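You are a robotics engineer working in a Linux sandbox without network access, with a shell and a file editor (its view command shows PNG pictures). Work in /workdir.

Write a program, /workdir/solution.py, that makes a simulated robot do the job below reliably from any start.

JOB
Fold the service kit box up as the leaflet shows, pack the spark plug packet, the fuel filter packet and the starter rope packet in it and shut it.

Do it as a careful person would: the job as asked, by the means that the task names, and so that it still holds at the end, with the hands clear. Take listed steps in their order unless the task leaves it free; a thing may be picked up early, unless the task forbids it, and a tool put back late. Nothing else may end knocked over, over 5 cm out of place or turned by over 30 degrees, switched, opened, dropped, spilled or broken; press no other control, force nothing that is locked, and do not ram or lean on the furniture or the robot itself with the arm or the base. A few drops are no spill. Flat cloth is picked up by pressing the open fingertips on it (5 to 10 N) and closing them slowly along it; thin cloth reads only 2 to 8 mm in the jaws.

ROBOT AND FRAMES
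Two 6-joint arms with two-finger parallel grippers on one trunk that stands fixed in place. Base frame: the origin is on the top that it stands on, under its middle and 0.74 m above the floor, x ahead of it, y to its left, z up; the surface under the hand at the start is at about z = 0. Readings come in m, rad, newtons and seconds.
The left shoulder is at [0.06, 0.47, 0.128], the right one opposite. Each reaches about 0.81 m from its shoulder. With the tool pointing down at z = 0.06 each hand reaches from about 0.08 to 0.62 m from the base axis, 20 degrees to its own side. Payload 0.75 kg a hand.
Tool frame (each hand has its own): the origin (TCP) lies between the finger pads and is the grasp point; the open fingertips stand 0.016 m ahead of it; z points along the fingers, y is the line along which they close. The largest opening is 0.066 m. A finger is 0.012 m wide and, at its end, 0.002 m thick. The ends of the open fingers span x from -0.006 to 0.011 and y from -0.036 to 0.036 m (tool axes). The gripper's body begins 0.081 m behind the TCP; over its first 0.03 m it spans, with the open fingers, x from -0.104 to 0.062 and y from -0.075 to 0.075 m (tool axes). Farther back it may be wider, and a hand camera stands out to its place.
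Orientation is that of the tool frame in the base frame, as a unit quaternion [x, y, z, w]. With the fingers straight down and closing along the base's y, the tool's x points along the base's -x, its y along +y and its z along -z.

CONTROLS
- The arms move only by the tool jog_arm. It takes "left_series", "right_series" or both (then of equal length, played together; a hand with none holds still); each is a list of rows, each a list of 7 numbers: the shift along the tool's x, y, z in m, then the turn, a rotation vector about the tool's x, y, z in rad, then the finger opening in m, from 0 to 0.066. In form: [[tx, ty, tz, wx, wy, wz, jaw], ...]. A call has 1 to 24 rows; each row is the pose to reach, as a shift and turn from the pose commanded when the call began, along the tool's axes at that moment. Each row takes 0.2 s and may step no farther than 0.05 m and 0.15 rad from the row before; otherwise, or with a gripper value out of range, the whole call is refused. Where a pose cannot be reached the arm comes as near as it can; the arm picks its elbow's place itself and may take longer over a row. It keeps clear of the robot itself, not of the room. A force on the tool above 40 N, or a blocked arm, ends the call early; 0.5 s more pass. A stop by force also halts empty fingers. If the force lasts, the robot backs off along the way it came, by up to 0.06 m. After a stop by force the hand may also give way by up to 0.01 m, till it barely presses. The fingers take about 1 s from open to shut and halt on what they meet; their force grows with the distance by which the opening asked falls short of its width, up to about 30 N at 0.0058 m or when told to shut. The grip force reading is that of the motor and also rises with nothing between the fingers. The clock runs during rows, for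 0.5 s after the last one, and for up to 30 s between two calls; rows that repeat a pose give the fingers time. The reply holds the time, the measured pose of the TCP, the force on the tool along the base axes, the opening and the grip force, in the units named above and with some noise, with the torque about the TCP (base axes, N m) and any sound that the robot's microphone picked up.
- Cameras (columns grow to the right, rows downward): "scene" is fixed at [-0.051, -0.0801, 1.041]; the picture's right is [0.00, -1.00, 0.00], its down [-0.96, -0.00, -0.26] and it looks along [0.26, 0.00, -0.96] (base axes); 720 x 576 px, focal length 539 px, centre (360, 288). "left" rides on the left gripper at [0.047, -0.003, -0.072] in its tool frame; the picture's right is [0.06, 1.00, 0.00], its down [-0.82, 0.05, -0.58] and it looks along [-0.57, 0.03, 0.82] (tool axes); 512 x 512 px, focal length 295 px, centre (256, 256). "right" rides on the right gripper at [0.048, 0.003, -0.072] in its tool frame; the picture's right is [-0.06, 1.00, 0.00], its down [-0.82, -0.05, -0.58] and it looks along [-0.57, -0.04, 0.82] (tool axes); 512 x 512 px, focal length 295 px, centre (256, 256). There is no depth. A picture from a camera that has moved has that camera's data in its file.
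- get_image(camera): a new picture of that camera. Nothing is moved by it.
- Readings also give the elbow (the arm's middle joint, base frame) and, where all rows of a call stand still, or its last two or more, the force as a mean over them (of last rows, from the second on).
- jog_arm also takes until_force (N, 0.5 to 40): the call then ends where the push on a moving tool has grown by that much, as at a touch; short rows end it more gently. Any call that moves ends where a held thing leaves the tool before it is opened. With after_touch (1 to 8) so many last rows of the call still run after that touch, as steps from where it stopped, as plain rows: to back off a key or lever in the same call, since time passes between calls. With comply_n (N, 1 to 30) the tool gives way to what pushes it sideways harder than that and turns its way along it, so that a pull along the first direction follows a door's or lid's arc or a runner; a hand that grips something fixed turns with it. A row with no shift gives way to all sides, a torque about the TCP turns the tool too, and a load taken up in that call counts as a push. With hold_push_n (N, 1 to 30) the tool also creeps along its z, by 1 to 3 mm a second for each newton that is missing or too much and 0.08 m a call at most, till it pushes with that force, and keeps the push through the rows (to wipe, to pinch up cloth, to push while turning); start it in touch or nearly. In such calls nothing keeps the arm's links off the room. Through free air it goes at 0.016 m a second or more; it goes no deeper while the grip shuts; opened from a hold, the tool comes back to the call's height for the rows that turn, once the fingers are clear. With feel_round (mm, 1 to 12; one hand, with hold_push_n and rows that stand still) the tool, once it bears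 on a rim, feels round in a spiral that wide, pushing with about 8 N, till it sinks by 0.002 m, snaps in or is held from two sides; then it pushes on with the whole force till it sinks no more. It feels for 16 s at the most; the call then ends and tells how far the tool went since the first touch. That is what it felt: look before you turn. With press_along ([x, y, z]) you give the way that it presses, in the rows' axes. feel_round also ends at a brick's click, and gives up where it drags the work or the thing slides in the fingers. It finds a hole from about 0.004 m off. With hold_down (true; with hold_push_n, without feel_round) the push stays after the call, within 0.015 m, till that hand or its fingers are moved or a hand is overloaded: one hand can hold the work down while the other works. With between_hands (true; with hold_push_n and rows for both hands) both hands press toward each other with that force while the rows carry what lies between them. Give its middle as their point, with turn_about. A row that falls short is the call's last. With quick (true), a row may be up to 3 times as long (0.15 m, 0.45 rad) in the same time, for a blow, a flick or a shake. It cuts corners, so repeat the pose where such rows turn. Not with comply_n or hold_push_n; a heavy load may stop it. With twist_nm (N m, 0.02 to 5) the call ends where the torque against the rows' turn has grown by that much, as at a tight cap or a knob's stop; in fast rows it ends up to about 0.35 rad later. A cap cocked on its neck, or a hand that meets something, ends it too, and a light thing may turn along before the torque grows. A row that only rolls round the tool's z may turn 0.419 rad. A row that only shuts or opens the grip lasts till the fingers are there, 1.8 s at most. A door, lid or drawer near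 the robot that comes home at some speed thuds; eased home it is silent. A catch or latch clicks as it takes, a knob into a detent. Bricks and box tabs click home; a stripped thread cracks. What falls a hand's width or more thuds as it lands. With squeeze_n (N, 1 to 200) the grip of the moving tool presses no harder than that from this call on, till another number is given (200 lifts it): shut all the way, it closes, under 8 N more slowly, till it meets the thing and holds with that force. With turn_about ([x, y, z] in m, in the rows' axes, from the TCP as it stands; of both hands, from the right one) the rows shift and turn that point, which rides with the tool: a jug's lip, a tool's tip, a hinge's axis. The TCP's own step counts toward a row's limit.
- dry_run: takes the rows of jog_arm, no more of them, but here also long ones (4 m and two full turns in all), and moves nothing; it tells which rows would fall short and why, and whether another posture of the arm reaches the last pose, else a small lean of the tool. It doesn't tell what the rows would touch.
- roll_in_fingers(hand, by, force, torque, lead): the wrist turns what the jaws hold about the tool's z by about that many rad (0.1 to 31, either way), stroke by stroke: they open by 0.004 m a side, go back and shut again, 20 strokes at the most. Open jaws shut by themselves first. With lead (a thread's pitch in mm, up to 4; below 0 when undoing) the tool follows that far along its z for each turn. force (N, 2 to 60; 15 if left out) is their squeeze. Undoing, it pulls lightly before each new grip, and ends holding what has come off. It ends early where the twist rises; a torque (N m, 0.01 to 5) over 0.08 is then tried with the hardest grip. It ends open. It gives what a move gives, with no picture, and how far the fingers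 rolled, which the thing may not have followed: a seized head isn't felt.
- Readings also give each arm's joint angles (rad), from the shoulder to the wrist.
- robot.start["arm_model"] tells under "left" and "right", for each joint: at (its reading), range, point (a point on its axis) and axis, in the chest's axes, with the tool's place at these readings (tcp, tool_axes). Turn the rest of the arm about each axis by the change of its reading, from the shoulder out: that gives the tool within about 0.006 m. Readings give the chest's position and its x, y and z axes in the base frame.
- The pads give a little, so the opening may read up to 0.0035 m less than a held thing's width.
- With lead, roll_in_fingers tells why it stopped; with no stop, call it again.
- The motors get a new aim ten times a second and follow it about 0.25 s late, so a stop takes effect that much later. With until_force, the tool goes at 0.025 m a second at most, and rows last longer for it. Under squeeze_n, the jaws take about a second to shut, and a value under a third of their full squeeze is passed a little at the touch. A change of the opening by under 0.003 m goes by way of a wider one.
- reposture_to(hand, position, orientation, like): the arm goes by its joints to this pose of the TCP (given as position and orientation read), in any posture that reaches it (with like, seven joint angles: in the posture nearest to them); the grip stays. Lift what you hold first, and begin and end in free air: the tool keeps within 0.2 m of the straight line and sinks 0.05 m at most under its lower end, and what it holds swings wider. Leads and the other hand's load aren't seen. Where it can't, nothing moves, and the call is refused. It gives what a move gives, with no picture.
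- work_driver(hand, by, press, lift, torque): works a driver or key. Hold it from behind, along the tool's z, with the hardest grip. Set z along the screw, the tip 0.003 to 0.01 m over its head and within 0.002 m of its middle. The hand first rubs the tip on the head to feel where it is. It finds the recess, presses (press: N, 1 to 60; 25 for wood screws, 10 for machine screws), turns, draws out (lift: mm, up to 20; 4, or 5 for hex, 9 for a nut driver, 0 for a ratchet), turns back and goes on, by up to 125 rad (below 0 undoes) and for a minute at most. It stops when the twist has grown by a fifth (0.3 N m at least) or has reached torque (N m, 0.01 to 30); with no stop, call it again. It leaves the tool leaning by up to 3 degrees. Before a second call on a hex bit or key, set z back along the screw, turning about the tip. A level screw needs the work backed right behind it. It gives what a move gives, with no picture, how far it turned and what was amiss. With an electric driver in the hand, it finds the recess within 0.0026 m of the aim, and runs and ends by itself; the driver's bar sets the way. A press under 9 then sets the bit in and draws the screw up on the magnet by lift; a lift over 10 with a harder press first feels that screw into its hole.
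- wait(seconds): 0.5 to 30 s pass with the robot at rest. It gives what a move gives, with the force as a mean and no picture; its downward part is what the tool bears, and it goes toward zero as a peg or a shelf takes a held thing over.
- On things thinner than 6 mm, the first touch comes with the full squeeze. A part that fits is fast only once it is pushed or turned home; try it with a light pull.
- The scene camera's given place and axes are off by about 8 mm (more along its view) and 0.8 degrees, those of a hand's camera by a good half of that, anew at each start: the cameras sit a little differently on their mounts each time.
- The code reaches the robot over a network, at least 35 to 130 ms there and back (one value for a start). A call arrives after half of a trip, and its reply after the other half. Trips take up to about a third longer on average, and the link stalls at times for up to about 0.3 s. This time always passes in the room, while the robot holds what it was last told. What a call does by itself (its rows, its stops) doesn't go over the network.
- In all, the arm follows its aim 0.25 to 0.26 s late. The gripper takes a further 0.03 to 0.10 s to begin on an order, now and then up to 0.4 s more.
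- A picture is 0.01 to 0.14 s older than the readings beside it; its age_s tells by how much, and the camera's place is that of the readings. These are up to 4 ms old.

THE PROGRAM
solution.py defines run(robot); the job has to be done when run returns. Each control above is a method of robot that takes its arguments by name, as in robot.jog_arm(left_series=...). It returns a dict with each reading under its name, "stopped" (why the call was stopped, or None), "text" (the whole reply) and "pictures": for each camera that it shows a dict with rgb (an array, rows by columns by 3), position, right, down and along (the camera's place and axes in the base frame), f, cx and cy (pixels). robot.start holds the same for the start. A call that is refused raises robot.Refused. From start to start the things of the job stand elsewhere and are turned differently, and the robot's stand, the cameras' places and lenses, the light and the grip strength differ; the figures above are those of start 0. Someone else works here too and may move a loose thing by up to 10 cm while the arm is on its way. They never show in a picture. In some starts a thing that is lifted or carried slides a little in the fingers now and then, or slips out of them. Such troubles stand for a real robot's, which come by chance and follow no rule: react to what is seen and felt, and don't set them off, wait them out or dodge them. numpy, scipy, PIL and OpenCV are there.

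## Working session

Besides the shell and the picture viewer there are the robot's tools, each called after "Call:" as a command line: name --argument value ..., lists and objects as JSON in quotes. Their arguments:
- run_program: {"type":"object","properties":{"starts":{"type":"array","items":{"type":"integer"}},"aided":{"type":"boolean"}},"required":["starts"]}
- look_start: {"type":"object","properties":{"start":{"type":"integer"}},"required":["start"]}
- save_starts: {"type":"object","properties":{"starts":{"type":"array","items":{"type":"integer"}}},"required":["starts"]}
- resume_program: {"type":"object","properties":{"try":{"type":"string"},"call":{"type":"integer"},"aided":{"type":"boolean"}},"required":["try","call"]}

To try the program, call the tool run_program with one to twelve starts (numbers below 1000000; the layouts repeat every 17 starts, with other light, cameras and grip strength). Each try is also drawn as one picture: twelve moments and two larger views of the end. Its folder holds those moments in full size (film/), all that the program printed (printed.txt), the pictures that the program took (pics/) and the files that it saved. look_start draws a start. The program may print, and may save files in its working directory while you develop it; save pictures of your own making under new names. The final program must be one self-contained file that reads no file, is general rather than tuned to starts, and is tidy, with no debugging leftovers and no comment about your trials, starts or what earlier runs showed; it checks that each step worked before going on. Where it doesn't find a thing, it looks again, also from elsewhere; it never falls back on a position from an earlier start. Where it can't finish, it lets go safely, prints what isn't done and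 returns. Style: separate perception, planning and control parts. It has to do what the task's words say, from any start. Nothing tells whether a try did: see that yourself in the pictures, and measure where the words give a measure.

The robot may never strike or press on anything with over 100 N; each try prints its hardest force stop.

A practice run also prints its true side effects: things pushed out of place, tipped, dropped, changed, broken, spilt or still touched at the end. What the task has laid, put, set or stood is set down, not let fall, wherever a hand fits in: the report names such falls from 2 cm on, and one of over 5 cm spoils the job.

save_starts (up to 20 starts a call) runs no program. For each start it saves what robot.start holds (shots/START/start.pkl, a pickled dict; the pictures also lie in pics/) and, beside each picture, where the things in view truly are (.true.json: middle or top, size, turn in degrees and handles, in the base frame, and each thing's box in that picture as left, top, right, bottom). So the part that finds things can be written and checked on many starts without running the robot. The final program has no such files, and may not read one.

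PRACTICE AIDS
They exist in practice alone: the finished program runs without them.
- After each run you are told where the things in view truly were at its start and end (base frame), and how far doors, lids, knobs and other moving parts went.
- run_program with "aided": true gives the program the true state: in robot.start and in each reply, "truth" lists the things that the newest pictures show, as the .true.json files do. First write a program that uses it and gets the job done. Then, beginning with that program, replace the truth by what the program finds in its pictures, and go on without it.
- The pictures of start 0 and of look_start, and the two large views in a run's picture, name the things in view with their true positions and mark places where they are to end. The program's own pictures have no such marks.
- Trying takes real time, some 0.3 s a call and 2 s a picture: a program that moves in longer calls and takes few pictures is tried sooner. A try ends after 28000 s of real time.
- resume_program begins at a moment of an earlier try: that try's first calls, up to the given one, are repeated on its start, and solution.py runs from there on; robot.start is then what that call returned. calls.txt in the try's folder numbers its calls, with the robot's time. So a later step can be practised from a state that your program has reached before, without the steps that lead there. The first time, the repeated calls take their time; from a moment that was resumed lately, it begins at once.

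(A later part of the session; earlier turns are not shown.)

```bash
cd /workdir && ls && cat build.sh && wc -l src/*.py && cat solution.py && cat /tmp/t2.py
```

```text
build.sh
dev
geo.py
pics
runs
shots
solution.py
src
src_077
src_094
start0
v
#!/bin/bash
cd /workdir; cat src/[0-9]*.py > dev/core.py
   446 src/10_geometry.py
   463 src/20_perception.py
   137 src/25_things.py
   458 src/30_strokes.py
   374 src/40_planner.py
   223 src/50_servo.py
   673 src/60_job.py
  2774 total
import sys; sys.path.insert(0,'/workdir/dev')
from d import *
def run(robot): go(robot)
import sys; sys.path.insert(0,'/workdir/dev')
from d import *
for run,n in (('090_start25',254),('090_start28',249)):
    st=pickle.load(open('/workdir/runs/%s/snap%d.pkl'%(run,n),'rb'))
    E=Estimator(); E.__dict__.update(st['E']); R=Room(); R.__dict__.update(st['room']); Pn=Planner(R,E)
    q={h:st['arms'][h]['read_joints']+E.offsets(h) for h in HANDS}
    for h in HANDS: print(h,q[h]/DEG,forward(h,q[h])[:3,3]*1e3,forward(h,q[h])[:3,2]*100, st['arms'][h]['jaw'])
    print(solve_joints('left',forward('left',q['left']))/DEG, solve_joints('left',Planner.PARKED['left'])/DEG, st['job']['held'] is not None)
    b=arm_balls('left',q['left'],JAW_OPEN); card=carton_balls(E.angles,table=E.carton); o=arm_balls('right',q['right'],JAW_OPEN)
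    print('room',R.clearance(b)*1e3,'card',gap_between(b,card)*1e3,'other',gap_between(b,o)*1e3, 'trink',[p*1e3 for p in R.trinkets])
    for hgt in (0.02,0.05,0.11,0.2):
        T=raised(forward('left',q['left']),hgt); T[:2,3]+=0.3*hgt*unit(SHOULDER['left'][:2]-T[:2,3]); b=arm_balls('left',solve_joints('left',T),JAW_OPEN)
        print(hgt,solve_joints('left',T)/DEG,'room',round(R.clearance(b)*1e3),'card',round(gap_between(b,card)*1e3),'other',round(gap_between(b,o)*1e3))
```

```bash
cd /workdir && cat src/60_job.py
```

```text
# ======================================================================================
# Control: moving about and looking
# ======================================================================================


class Mover:
    """Moves the hands about the room."""

    def __init__(self, robot):
        self.estimator, self.room = Estimator(), Room()
        self.servo, self.planner = Servo(robot, self.estimator), Planner(self.room, self.estimator)
        self.held = None            # the hand that presses the carton down, and its pose on the carton
        self.packed = {}            # the packets in the carton, placed in its frame

    @property
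    def carton(self):
        return self.estimator.carton

    @property
    def place(self):
        return table_place(self.carton)

    @property
    def angles(self):
        return self.estimator.angles

    def holding(self, hand):
        return bool(self.held) and self.held[0] == hand

    def obstacles(self, arms=()):
        """Balls for the carton, what is in it, and these arms."""
        return np.vstack([carton_balls(self.angles, table=self.carton)] + [packet_balls(packet, self.carton) for packet in self.packed.values()]
                         + [arm_balls(hand, self.servo.joints(hand), self.servo.arms[hand].jaw) for hand in arms])

    def go(self, hand, point, load=0.0, may_park=True):
        """Take a hand through free air to a waypoint; the other hand makes room if it has to."""
        def way():
            return self.planner.transit(hand, self.servo.joints(hand), goal, (self.servo.arms[hand].jaw, point.jaw), self.obstacles([other]), load)

        goal, other = solve_joints(hand, point.pose), OTHER[hand]
        self.servo.synchronise(hand)
        may_park = may_park and not self.holding(other)
        if may_park and gap_between(arm_balls(hand, goal, JAW_OPEN), arm_balls(other, self.servo.joints(other), JAW_OPEN)) < 0.04:
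            self.park(other, False)
        rows = way()
        if rows is None and may_park:
            self.park(other, False)
            rows = way()
        if rows is None:
            raise NoWay("the %s hand has no free way" % hand)
        self.servo.follow({hand: [(q, point.jaw, NO_FORCE) for q in rows]}, free=not load)
        if np.linalg.norm((self.servo.tool(hand) - point.pose)[:3, 3]) > 0.012:
            self.servo.guess_command(hand)
            self.servo.synchronise(hand)
            self.servo.move(hand, [point])

    def park(self, hand, other_too=True):
        if self.holding(hand):
            self.let_go()
        if np.abs(self.servo.tool(hand) - Planner.PARKED[hand]).max() > 0.08:
            self.go(hand, Waypoint(Planner.PARKED[hand], JAW_OPEN), may_park=other_too)

    def play(self, hand, waypoints, step=0.01, **options):
        """Follow waypoints given in the carton's frame."""
        braced = self.holding(OTHER[hand]) and options.get("onward", False)
        self.servo.move(hand, placed(self.carton, waypoints), step, 0.14, braced=braced, **options)

    def let_go(self):
        if self.held:
            hand, self.held = self.held[0], None
            here = self.servo.tool(hand)
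            self.servo.move(hand, [(here, None), (raised(here, 0.004), None), (withdrawn(raised(here, 0.004), HOVER), None)], 0.012)

    def back_off(self, hand):
        """Ease the fingers open and draw them out of whatever they are at."""
        self.servo.carrying, jaw = False, min(self.servo.arms[hand].jaw + 0.014, JAW_OPEN)
        for distance, height in ((0.0, 0.0), (0.03, 0.005), (0.0, 0.045)):
            with contextlib.suppress(Trouble):
                self.servo.move(hand, [(withdrawn(raised(self.servo.tool(hand), height), distance), jaw)], 0.01, squeeze_n=200)


class Observer(Mover):
    """Keeps the estimates of the carton and the other things true to the pictures."""

    SURVEY = [(0.16, 0.34), (0.16, 0.08), (0.42, 0.46), (0.42, 0.16), (0.62, 0.2), (0.32, -0.1), (0.62, 0.45), (0.2, -0.3), (0.1, 0.12)]

    def __init__(self, robot):
        super().__init__(robot)
        self.views = {camera: self.servo.view(camera, picture) for camera, picture in robot.start["pictures"].items()}
        self.calibrated = False
        self.unknown = {}           # the panels whose folds are yet to be measured, and their ranges

    def see(self, camera):
        self.views[camera] = self.servo.view(camera)
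        return self.views[camera]

    def look(self, camera):
        """Refine the carton's estimate by a new picture; tells whether the picture bears it out."""
        fit = self.estimator.fit_carton(self.see(camera), self.unknown)
        if fit.good:
            self.estimator.accept(fit)
        self.note_packets(self.views[camera])
        return fit.good

    def look_at(self, point, distance, tried, hands=HANDS, panels=()):
        """Point a free hand's camera at point, otherwise than from the poses tried, and so that the folds of these panels
        show well; gives that hand."""
        options = []
        for hand, stretch in itertools.product(hands, (1, 1.5)):
            if self.holding(hand):
                continue
            poses, costs = self.planner.viewpoints(hand, point, distance * stretch, self.obstacles(self.held[:1] if self.held else ()))
            costs = costs + stretch + 0.25 * np.abs(solve_joints(hand, poses) - self.servo.joints(hand)).max(-1)
            for before in tried:
                costs += 2.5 * np.exp(-((poses - before) ** 2).sum((1, 2)) / 1.5)
            options += [(costs[k] - sum(np.log(self.estimator.sensitivity(self.views[hand], poses[k], name) + 100) for name in panels)
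                         / max(len(panels), 1), hand, poses[k]) for k in np.argsort(costs)[:30]]
        for _, hand, T in sorted(options, key=lambda option: option[0])[:4]:
            with contextlib.suppress(NoWay):
                self.go(hand, Waypoint(T, JAW_OPEN))
                tried.append(T)
                return hand
        if not self.held:
            raise Trouble("no hand can look there")
        self.let_go()
        return self.look_at(point, distance, tried, hands, panels)

    # ---- the carton ----

    def find_carton(self, spread=(0.13, 0.13, 50 * DEG)):
        """Seek the carton round about its last place, first from afar."""
        place, tried = self.place, []
        for attempt in range(6):
            view = self.see(self.look_at(np.r_[place[:2], 0], 0.2, tried) if attempt else "scene")
            fit = self.estimator.fit_carton(view, self.unknown)
            if fit.share < 0.85 or not fit.good:
                other = seek_carton(self.estimator, view, place - spread, place + spread)
                fit = other if other.matched > 80 and other.matched * other.share > 1.1 * fit.matched * fit.share else fit
            if fit.good:
                self.estimator.accept(fit)
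                self.note_packets(view)
                return
        raise Trouble("the carton is nowhere to be seen")

    def measure(self):
        """Find the unknown folds, which may lie anywhere in their ranges, by looking at them from several sides."""
        tried, sightings = [], []
        if self.may_be_shut:
            self.estimator.expect_folds(tucked(88 * DEG, 0), 0.06)
            for camera in ("scene",) + HANDS:
                self.note_contents(self.see(camera))
        for attempt in range(7):
            middles = [transform(panel_pose(self.angles, name), lifted(PANELS[name].outline.mean(0), 0.0)) for name in self.unknown]
            view = self.see(self.look_at(transform(self.carton, np.mean(middles, 0)), 0.14, tried, panels=self.unknown))
            self.note_contents(view)
            rough = self.estimator.fit_carton(view, self.unknown)
            if rough.matched < 35 or rough.share < 0.35:
                self.estimator.loosen(0.008, 0.06)
                if attempt % 2:
                    with contextlib.suppress(Trouble):
                        self.find_carton()
                continue
            sightings.append((view, self.estimator.carton_eye(view, rough.state)))
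            folds, clear = scan_folds(sightings, self.angles, self.unknown)
            self.estimator.expect_folds(folds, 0.06)
            if "inner wall" in folds and is_rolled(folds):
                self.estimator.expect_folds(ROLLED, 0.015)
            elif "inner wall" in folds and fold_of(folds, "inner wall") > 20 * DEG:
                self.estimator.blur_front()
            if len(sightings) >= (2 if clear else 4) and self.estimator.confirm([view for view, _ in sightings], self.unknown):
                self.unknown = {}
                return
        raise Trouble("the pictures do not show how the %s stands" % list(self.unknown)[0])

    @property
    def may_be_shut(self):
        return "lid" in self.unknown and self.unknown["lid"][1] > 90 * DEG

    def note_contents(self, view):
        """If the packets show, the lid has sprung open."""
        if self.may_be_shut and shows_contents(view, self.estimator.carton_eye(view, self.estimator.state)):
            self.unknown["lid"] = np.array([-3, 68]) * DEG
            self.estimator.expect_folds(SPRUNG, 0.06)

    # ---- the other things ----

    def note_packets(self, view):
        """Take over from a picture the packets that it shows better than before, or elsewhere; gives what it shows."""
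        found = find_packets(view, self.estimator.eye(view)) if self.calibrated and not self.servo.carrying else {}
        for name, packet in found.items():
            known = self.packet(name)
            if known is None or packet.doubt < ROUGH and (packet.doubt < known.doubt + 0.001
                                                          or np.linalg.norm((packet.place - known.place)[:2]) > 0.02 + 3 * packet.doubt):
                self.put_on_record(name, packet)
        return found

    def packet(self, name):
        """A packet as placed in the base frame, or None."""
        if name in self.packed:
            return self.packed[name]._replace(place=table_place(self.carton @ table_pose(*self.packed[name].place)))
        return self.room.packets.get(name)

    def put_on_record(self, name, packet):
        self.forget(name)
        local = table_place(inverse(self.carton) @ table_pose(*packet.place))
        if abs(local[0]) < HALF_WIDTH and abs(local[1]) < HALF_DEPTH and self.angles["inner wall"] > 60 * DEG:
            self.packed[name] = packet._replace(place=local)
        else:
            self.room.packets[name] = packet

    def forget(self, name):
        self.packed.pop(name, None)
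        self.room.packets.pop(name, None)

    def sight_packet(self, name):
        """Look at a packet from nearby, seeking it all over the table if need be."""
        spots, tried = [np.array(spot) for spot in self.SURVEY], []
        self.note_packets(self.see("scene"))
        for _ in range(len(spots) + 8):
            known = self.packet(name)
            if known is None and not spots:
                break
            with contextlib.suppress(Trouble):
                hand = self.look_at(np.r_[known.place[:2] if known else spots.pop(0), 0.01], 0.12 if known else 0.2, tried if known else [])
                seen = self.note_packets(self.see(hand)).get(name)
                if seen and seen.doubt < 0.008:
                    self.put_on_record(name, seen)
                    return
                if seen:
                    self.put_on_record(name, seen)
                elif known and len(tried) % 2 == 0:
                    self.forget(name)
                    spots.insert(0, known.place[:2])
        raise Trouble("the %s packet is nowhere to be seen" % name)

    # ---- at the start ----

    def get_bearings(self):
        """Find everything, and learn from the flat blank how the arms and cameras are out of true."""
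        views = list(self.views.values())
        for hand in HANDS:
            self.servo.synchronise(hand)
            self.servo.move(hand, [(Planner.PARKED[hand], JAW_OPEN)], 0.035, free=True)
        views.append(self.see("scene"))
        self.room.leaflet = find_leaflet(self.estimator, views)
        self.estimator.place_carton((0.22, -0.08, 0), 0.02, 0.1)
        self.find_carton((0.24, 0.34, np.pi))
        for hand in HANDS:
            views += self._calibrate(hand)
        self.calibrated = True
        self.room.leaflet = find_leaflet(self.estimator, views)
        for spot in self.SURVEY[:4]:
            with contextlib.suppress(Trouble):
                views.append(self.see(self.look_at(np.r_[spot, 0], 0.2, [])))
        trinkets = []
        for view in views[3:]:
            self.note_packets(view)
            trinkets += find_trinkets(view, self.estimator.eye(view))
        for name in PACKETS:
            if self.packet(name) is None:
                self.sight_packet(name)
        for place in trinkets[::-1]:
            if all(np.linalg.norm(place - other) > gap for other, gap in
                   [(self.packet("spark plug").place[:2], 0.06)] + [(other, 0.025) for other in self.room.trinkets]):
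                self.room.trinkets.append(place)

    def _calibrate(self, hand):
        views, tried, mounted = [], [], False
        spots = [transform(self.carton, [x, y, 0]) for x, y in ((-0.07, 0), (0.07, 0), (0, -0.08), (0, 0.13))]
        spots = sorted(spots, key=lambda spot: np.linalg.norm(spot - SHOULDER[hand]))
        for attempt in range(8):
            with contextlib.suppress(Trouble):
                view = self.see(self.look_at(spots[attempt % 2], (0.17, 0.12)[len(views) > 1], tried, [hand]))
                fingers = self.estimator.fit_fingers(view)
                if not mounted and fingers.share > 0.8:
                    self.estimator.accept(fingers)
                    mounted = True
                fit = self.estimator.fit_carton(view)
                if fit.good and fit.share > 0.7:
                    self.estimator.accept(fit)
                    views.append(view)
                else:
                    self.find_carton()
            if mounted and len(views) >= 4:
                break
        self.park(hand)
        if len(views) < 2:
            raise Trouble("the %s camera does not show the carton" % hand)
        return views


# ======================================================================================
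# Control: the job
# ======================================================================================


class Worker(Observer):
    """Does single steps on the carton and the packets."""

    def hover(self, hand, point):
        """Take a hand to a waypoint over the carton, and see that the carton is still there."""
        before = self.place
        self.go(hand, placed(self.carton, [point])[0])
        self.estimator.loosen(0.002, 0.015, 0.01)
        sure = self.look(hand)
        if not sure:
            self.find_carton()
        if Planner.effort(Planner.moves(before, self.place)) > 0.018:
            raise Moved("the carton has moved")
< truncated lines 310-367 >
..._after(step)

    def _lift(self, hand, legs):
        self.play(hand, legs["hover"] + legs["reach"][:1])
        self.play(hand, legs["reach"][1:], 0.003, onward=True)
        way = unit(legs["reach"][-1].force * [1, 1, 0])
        felt = way * np.clip(way @ self.miss(hand, legs["reach"][-1]), -0.005, 0.005)
        self.servo.shift_aim(hand, self.carton[:3, :3] @ felt)
        self.play(hand, placed(pose(felt), legs["work"]), onward=True)
        self.play(hand, legs["leave"], onward=True)

    def _fold(self, hand, legs):
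        self.play(hand, legs["reach"])
        self.play(hand, legs["work"], 0.006, onward=True)
        self.play(hand, legs["back"] + legs["leave"], onward=True)

    def _pinch(self, hand, legs):
        self.play(hand, legs["reach"])
        if np.linalg.norm(self.miss(hand, legs["reach"][-1])) > 0.009:
            raise Trouble("the fingers did not get round the card")
        self.servo.grip(hand, 0.0, squeeze_n=12 if self.held else 200)
        self.play(hand, legs["work"])
        self.play(hand, legs["back"], onward=True)
        self.play(hand, legs["leave"], squeeze_n=200)

    def _roll(self, hand, legs):
        self.play(hand, legs["reach"])
        self.play(hand, legs["work"], 0.004, onward=True)
        self.servo.grip(hand, 0.0)
        here = inverse(self.carton) @ self.servo.tool(hand)
        for _ in range(3):
            with contextlib.suppress(Overload):
                self.play(hand, [point._replace(pose=here) for point in legs["tuck"]], onward=True)
            if self.servo.arms[hand].jaw < 0.0105:
                break
            self.play(hand, [Waypoint(here, self.servo.arms[hand].jaw + 0.003)] * 3, onward=True)
            self.servo.grip(hand, 0.0)
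        self.play(hand, [point._replace(pose=here) for point in legs["seat"]], onward=True)
        self.play(hand, legs["leave"], onward=True)

    def _latch(self, hand, legs):
        self.play(hand, legs["reach"], 0.008)
        self.play(hand, legs["work"], onward=True)
        self.play(hand, legs["leave"], onward=True)

    def _shut(self, hand, legs):
        self.play(hand, legs["reach"])
        self.play(hand, legs["work"], onward=True)
        self.play(hand, legs["tuck"], 0.005, onward=True)
        if not self.sink(hand, legs["enter"], (5, 8, 11), 0.0015):
            raise Trouble("the flap has come down on the front wall")
        self.let_go()
        self._press_home(hand, legs)

    def _press_home(self, hand, legs):
        self.sink(hand, legs["home"], (7, 10, 13, 16, 19), 0.001)
        self.play(hand, legs["leave"], onward=True)

    def sink(self, hand, waypoints, pushes, tolerance):
        """Follow the waypoints, then push down harder and harder; tells whether the tool gets as low as the last of them."""
        last = waypoints[-1]
        self.play(hand, waypoints, 0.005, onward=True)
        for push in pushes:
            if self.miss(hand, last)[2] > tolerance:
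                self.play(hand, [last._replace(force=-push * EZ)] * 2, onward=True)
        return self.miss(hand, last)[2] <= tolerance

    # ---- sliding the carton ----

    def slide(self, goal):
        """Slide the carton to the planner's place number goal, in legs with a look after each."""
        self.let_go()
        left = []
        while len(left) < 3 or left[-1] < left[-3] - 0.01:
            here = self.place
            route = self.planner.route(self.angles, here, goal)
            efforts = np.r_[0, np.cumsum(self.planner.effort(np.diff(route, axis=0)))]
            left.append(efforts[-1])
            if efforts[-1] < 0.016:
                return
            room = self.planner.carton_clearance(self.angles, route[efforts < 0.2]).min()
            hand, handle, count = self.planner.slide_grip(self.angles, route[efforts < np.interp(room, [0.01, 0.05], [0.11, 0.22])])
            if hand is None:
                raise Trouble("no hand can slide the carton")
            self.park(OTHER[hand])
            with contextlib.suppress(Moved):
                self.hover(hand, handle.hover)
                try:
                    with self.touching(hand):
                        self._drag(hand, handle, route[:count] + np.outer(np.linspace(1, 0, count), Planner.moves(here, self.place)))
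                finally:
                    if not self.look(hand):
                        self.find_carton()
        raise Trouble("the carton does not slide as it should")

    def _drag(self, hand, handle, route):
        grip = handle.grip
        if handle.pinch:
            self.play(hand, [grip])
            self.servo.grip(hand, 0.0)
            carried = Waypoint(raised(grip.pose, 0.002), 0.0)
        else:
            carried = self.press(hand, grip)
        try:
            self.servo.move(hand, [placed(T, [carried])[0] for T in table_pose(*route.T)], 0.014, 0.1, onward=True)
        finally:
            self.estimator.place_carton(table_place(self.servo.tool(hand) @ inverse(grip.pose)), 0.008, 0.06)
        self.play(hand, [Waypoint(grip.pose, grip.jaw), handle.hover], 0.012)

    # ---- carrying packets ----

    def carry(self, name, goals, costs):
        """Take a packet to one of the goals (poses), or part of the way there."""
        self.let_go()
        if self.packet(name) is None or self.packet(name).doubt > 0.02:
            self.sight_packet(name)
        for _ in range(5):
            packet = self.packet(name)
            self.forget(name)
            plan = self.planner.carry(packet, goals, costs, self.obstacles())
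            self.put_on_record(name, packet)
            if plan is None:
                raise Trouble("no hand can carry the %s packet" % name)
            hand, grasp, width, goal = plan
            self.park(OTHER[hand])
            self.go(hand, Waypoint(withdrawn(table_pose(*packet.place) @ grasp, 0.07), JAW_OPEN))
            seen = self.note_packets(self.see(hand)).get(name)
            if not seen or seen.doubt > 0.008:
                self.sight_packet(name)
                if np.linalg.norm((self.packet(name).place - packet.place)[:2]) > 0.004:
                    continue
                seen = self.packet(name)
                self.go(hand, Waypoint(withdrawn(table_pose(*packet.place) @ grasp, 0.07), JAW_OPEN))
            turn = wrap(2 * (seen.place[2] - packet.place[2])) / 2
            self.put_on_record(name, seen)
            if np.linalg.norm((seen.place - packet.place)[:2]) < 0.015 and abs(turn) < 12 * DEG and seen.size == packet.size:
                start = raised(table_pose(*seen.place[:2], packet.place[2] + turn), CARD * (name in self.packed))
                return self._transfer(name, hand, start @ grasp, goal @ grasp, width, packet._replace(place=table_place(goal), doubt=0.01))
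        raise Trouble("the %s packet does not lie still" % name)

    def _transfer(self, name, hand, start, goal, width, arrived):
        arm, (wide, narrow) = self.servo.arms[hand], (min(width + extra, JAW_OPEN) for extra in (0.02, 0.008))
        self.forget(name)
        with self.touching(hand):
            self.servo.move(hand, [(withdrawn(start, 0.035), wide), (withdrawn(start, 0.008), wide), (start, wide)], 0.009)
            self.servo.grip(hand, 0.0, squeeze_n=18)
            if abs(arm.jaw - width - 0.001) > 0.007:
                raise Trouble("the fingers have missed the %s packet" % name)
            self.servo.carrying = True
            for target in (goal, goal, start, start):       # what cannot be taken there is put back
                down = self._set_down(hand, target, arrived.size[0] / 2 - 0.01)
                if arm.jaw < width - 0.008:
                    raise Trouble("the %s packet has slipped out" % name)
                if down:
                    break
            self.servo.carrying, here = False, self.servo.tool(hand)
            self.servo.move(hand, [(here, narrow)] * 3 + [(raised(here, 0.07), narrow), (raised(here, 0.08), JAW_OPEN)], 0.012, squeeze_n=200)
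        self.put_on_record(name, arrived._replace(place=table_place(target @ inverse(goal) @ table_pose(*arrived.place))))
        seen = self.note_packets(self.see(hand)).get(name)
        if not seen or seen.doubt > 0.008:
            self.sight_packet(name)

    def _set_down(self, hand, target, load):
        """Take what the hand holds to the tool pose target, and feel it touch down; tells whether that worked."""
        def over(T):
            near = gap_between(balls_of(T[None, :3, 3], 0.06), self.obstacles()) < 0
            return raised(T, max(target[2, 3] + (0.07 if near else 0.03) - T[2, 3], 0))

        try:
            self.servo.move(hand, [(over(self.servo.tool(hand)), 0.0)], 0.012)
            self.go(hand, Waypoint(over(target), 0.0), load)
            self.servo.move(hand, [(raised(target, 0.012), 0.0)], 0.01)
            self.servo.move(hand, [(target, 0.0), (target, 0.0, -4 * EZ), (target, 0.0, -4 * EZ)], 0.004, onward=True)
        except Trouble:
            return False
        return self.servo.tool(hand)[2, 3] - target[2, 3] < 0.012


class Job(Worker):
    """Decides from what is seen which step is due, till the box is shut."""

    ASIDE = 0.37        # beyond this y, a packet is out of the way of the folding
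    PARKING = table_pose(*np.array(list(itertools.product((0.33, 0.42, 0.5), (0.44, 0.53), np.arange(12) * np.pi / 6))).T)

    def __init__(self, robot):
        super().__init__(robot)
        self.tries, self.shunned, self.done = Counter(), [], False
        self.postures = {}          # for each move, the hands and postures with which it has been tried

    @property
    def latched(self):
        return self.servo.clicks >= 2

    def work(self):
        self.get_bearings()
        troubles = 0
        while not self.done:
            try:
                self.next_step()
            except MISHAPS as trouble:
                troubles += 1
                print("Trying again, as %s." % trouble)
                if troubles > 30:
                    raise
                self.let_go()

    def attempt(self, what, limit):
        self.tries[what] += 1
        if self.tries[what] > limit:
            raise Stuck("%s has been tried too often" % what[1])

    def next_step(self):
        if self.unknown:
            return self.measure()
        moves = [move for move in next_moves(self.angles, self.tries, self.latched) if not self.packed or move[1] == "flap"]
        astray = [name for name in PACKETS if name not in self.packed and (self.packet(name) is None or self.packet(name).place[1] < self.ASIDE)]
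        unpacked = [name for name in PACKETS
                    if name not in self.packed or not (in_carton(self.packed[name]) or self.tries["pack", name] > 4 or is_ajar(self.angles))]
        if lid_slope(self.angles) < 4 * DEG:
            self.done = True
        elif moves and astray:
            name = min(astray, key=lambda name: self.tries["aside", name])
            self.attempt(("aside", name), 8)
            self.carry(name, self.PARKING, 0.5 * np.linalg.norm(self.PARKING[:, :2, 3] - [0.33, 0.44], axis=1))
        elif moves:
            self.fold(moves)
        elif unpacked:
            self.pack(unpacked[0])
        else:
            self.fold([(shut_step, "lid")])

    def pack(self, name):
        self.attempt(("pack", name), 9)
        self.estimator.loosen(0.002, 0.015)
        self.find_carton()
        if self.tries["pack", name] % 3 == 0:
            self.relocate(self.options([(shut_step, "lid")]))
        goals, costs = slots(name)
        self.carry(name, self.carton @ goals, costs)

    def options(self, moves):
        return [(Choices(maker(self.angles, name), self.postures.get((maker, name), ())), (maker, name)) for maker, name in moves]

    def fold(self, moves):
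        """Make the move that goes best from here, or slide the carton to where some do."""
        options = self.options(moves)
        arrived = self.shunned and Planner.effort(Planner.moves(self.shunned[-1], self.place)) < 0.03
        stances = [self.planner.stance(choices, self.carton, self.held) for choices, _ in options]
        stance, (choices, move) = max(zip(stances, options), key=lambda pair: pair[0].score + 0.3 * (pair[1][1][0] is fold_step))
        if stance.score > (0.2 if arrived else 0.4):
            self.postures.setdefault(move, []).append((stance.hand, stance.posture))
            self.take_stance(stance)
            self.attempt(move, 14 if move[0] is lift_step else 7)
            self.shunned = self.shunned[-1:]
            self.perform(choices.step, stance)
        else:
            self.relocate(options)

    def relocate(self, options):
        """Slide the carton to another place, which suits these moves and those that follow."""
        self.attempt(("slide", "sliding the carton"), 24)
        self.let_go()
        for enough in (0.4, 0.2):
            goal = self.planner.best_place(self.angles, self.place, self.agenda(options), self.shunned + [self.place], enough)
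            if goal is not None:
                self.shunned.append(self.planner.places[goal])
                return self.slide(goal)
        self.shunned.append(self.place)
        raise Trouble("no place suits the next step")

    def agenda(self, options):
        """The groups of tasks that are due, as far ahead as is worth planning for."""
        angles, tries, latched = self.angles, Counter(self.tries), self.latched
        for _ in range(3):
            tasks = [[choices] + ([Choices(fold_step(choices.step.shapes[-1], name))] if maker is lift_step else [])
                     for choices, (maker, name) in options]
            yield tasks
            before, kind = angles, options[0][0].step.kind
            tries.update(move for _, move in options)
            for task in tasks:
                angles = {**angles, **{name: angle for name, angle in task[-1].step.shapes[-1].items() if angle != before[name]}}
            if options[0][0].step.panel == "lid":
                return
            latched = latched or kind == "latch"
            options = [(Choices(maker(angles, name)), (maker, name)) for maker, name in next_moves(angles, tries, latched) or [(shut_step, "lid")]]

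    def clear_away(self):
        with contextlib.suppress(Trouble):
            self.let_go()
        for hand in HANDS + HANDS:
            with contextlib.suppress(Trouble):
                self.park(hand)

    def undone(self):
        folding = not self.packed and next_moves(self.angles, self.tries, self.latched)
        return ", ".join(["folding the box up"] * bool(folding) + ["packing the %s packet" % name for name in PACKETS if name not in self.packed]
                         + ["shutting the box"] * (not self.done))


def run(robot):
    job = Job(robot)
    try:
        job.work()
    except (Stuck, *MISHAPS) as trouble:
        print("Giving up, as %s." % trouble)
    job.clear_away()
    print("Not done: %s." % job.undone() if job.undone() else "The box is folded, packed and shut.")
```

```bash
cd /workdir && sed -n 305,372p src/60_job.py
```

```text
        sure = self.look(hand)
        if not sure:
            self.find_carton()
        if Planner.effort(Planner.moves(before, self.place)) > 0.018:
            raise Moved("the carton has moved")
        if not sure:
            self.go(hand, placed(self.carton, [point])[0])

    def miss(self, hand, point):
        """How far the tool is from a waypoint, along the carton's axes."""
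        return transform(inverse(self.carton) @ self.servo.tool(hand), TIP) - transform(point.pose, TIP)

    @contextlib.contextmanager
    def touching(self, hand):
        try:
            yield
        except Trouble:
            self.back_off(hand)
            raise

    # ---- holding the carton down ----

    def press(self, hand, point):
        """Touch down lightly, then press from the height that was felt; gives the waypoint at that height."""
        self.play(hand, [Waypoint(raised(point.pose, 0.007), point.jaw), Waypoint(point.pose, point.jaw),
                         Waypoint(point.pose, point.jaw, -5 * EZ)], 0.006)
        felt = self.miss(hand, point)[2]
        if abs(felt) > 0.006:
            raise Trouble("the %s hand did not come down on the card" % hand)
        point = point._replace(pose=raised(point.pose, felt))
        self.play(hand, [point._replace(force=-5 * EZ), point], onward=True)
        return point

    def hold(self, hand, T):
        self.hover(hand, Waypoint(raised(T, HOVER), 0.045))
        with self.touching(hand):
            self.play(hand, [Waypoint(raised(T, 0.014), 0.0)], free=True)
            self.press(hand, Waypoint(T, 0.0, bracing(NO_FORCE)))
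        self.held = hand, T

    # ---- strokes ----

    def take_stance(self, stance):
        hand = stance.hand
        if stance.hold is None:
            self.let_go()
            self.park(OTHER[hand])
        elif not (self.holding(OTHER[hand]) and np.allclose(self.held[1], stance.hold) and self.servo.arms[OTHER[hand]].exact):
            self.let_go()
            self.park(hand)
            self.hold(OTHER[hand], stance.hold)
        self.hover(hand, stance.stroke.legs["hover"][0])

    def perform(self, step, stance):
        """Play the stroke; what has come of it is then unknown."""
        try:
            with self.touching(stance.hand):
                getattr(self, "_" + step.kind)(stance.hand, stance.stroke.legs)
            self.servo.overloads = 0
            self.estimator.expect_folds({name: angle for name, angle in step.shapes[-1].items() if angle != step.shapes[0][name]}, 0.06)
        finally:
            self.estimator.loosen(0.005, 0.04, 0.03)
            self.unknown = scans_after(step)

    def _lift(self, hand, legs):
        self.play(hand, legs["hover"] + legs["reach"][:1])
        self.play(hand, legs["reach"][1:], 0.003, onward=True)
        way = unit(legs["reach"][-1].force * [1, 1, 0])
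```

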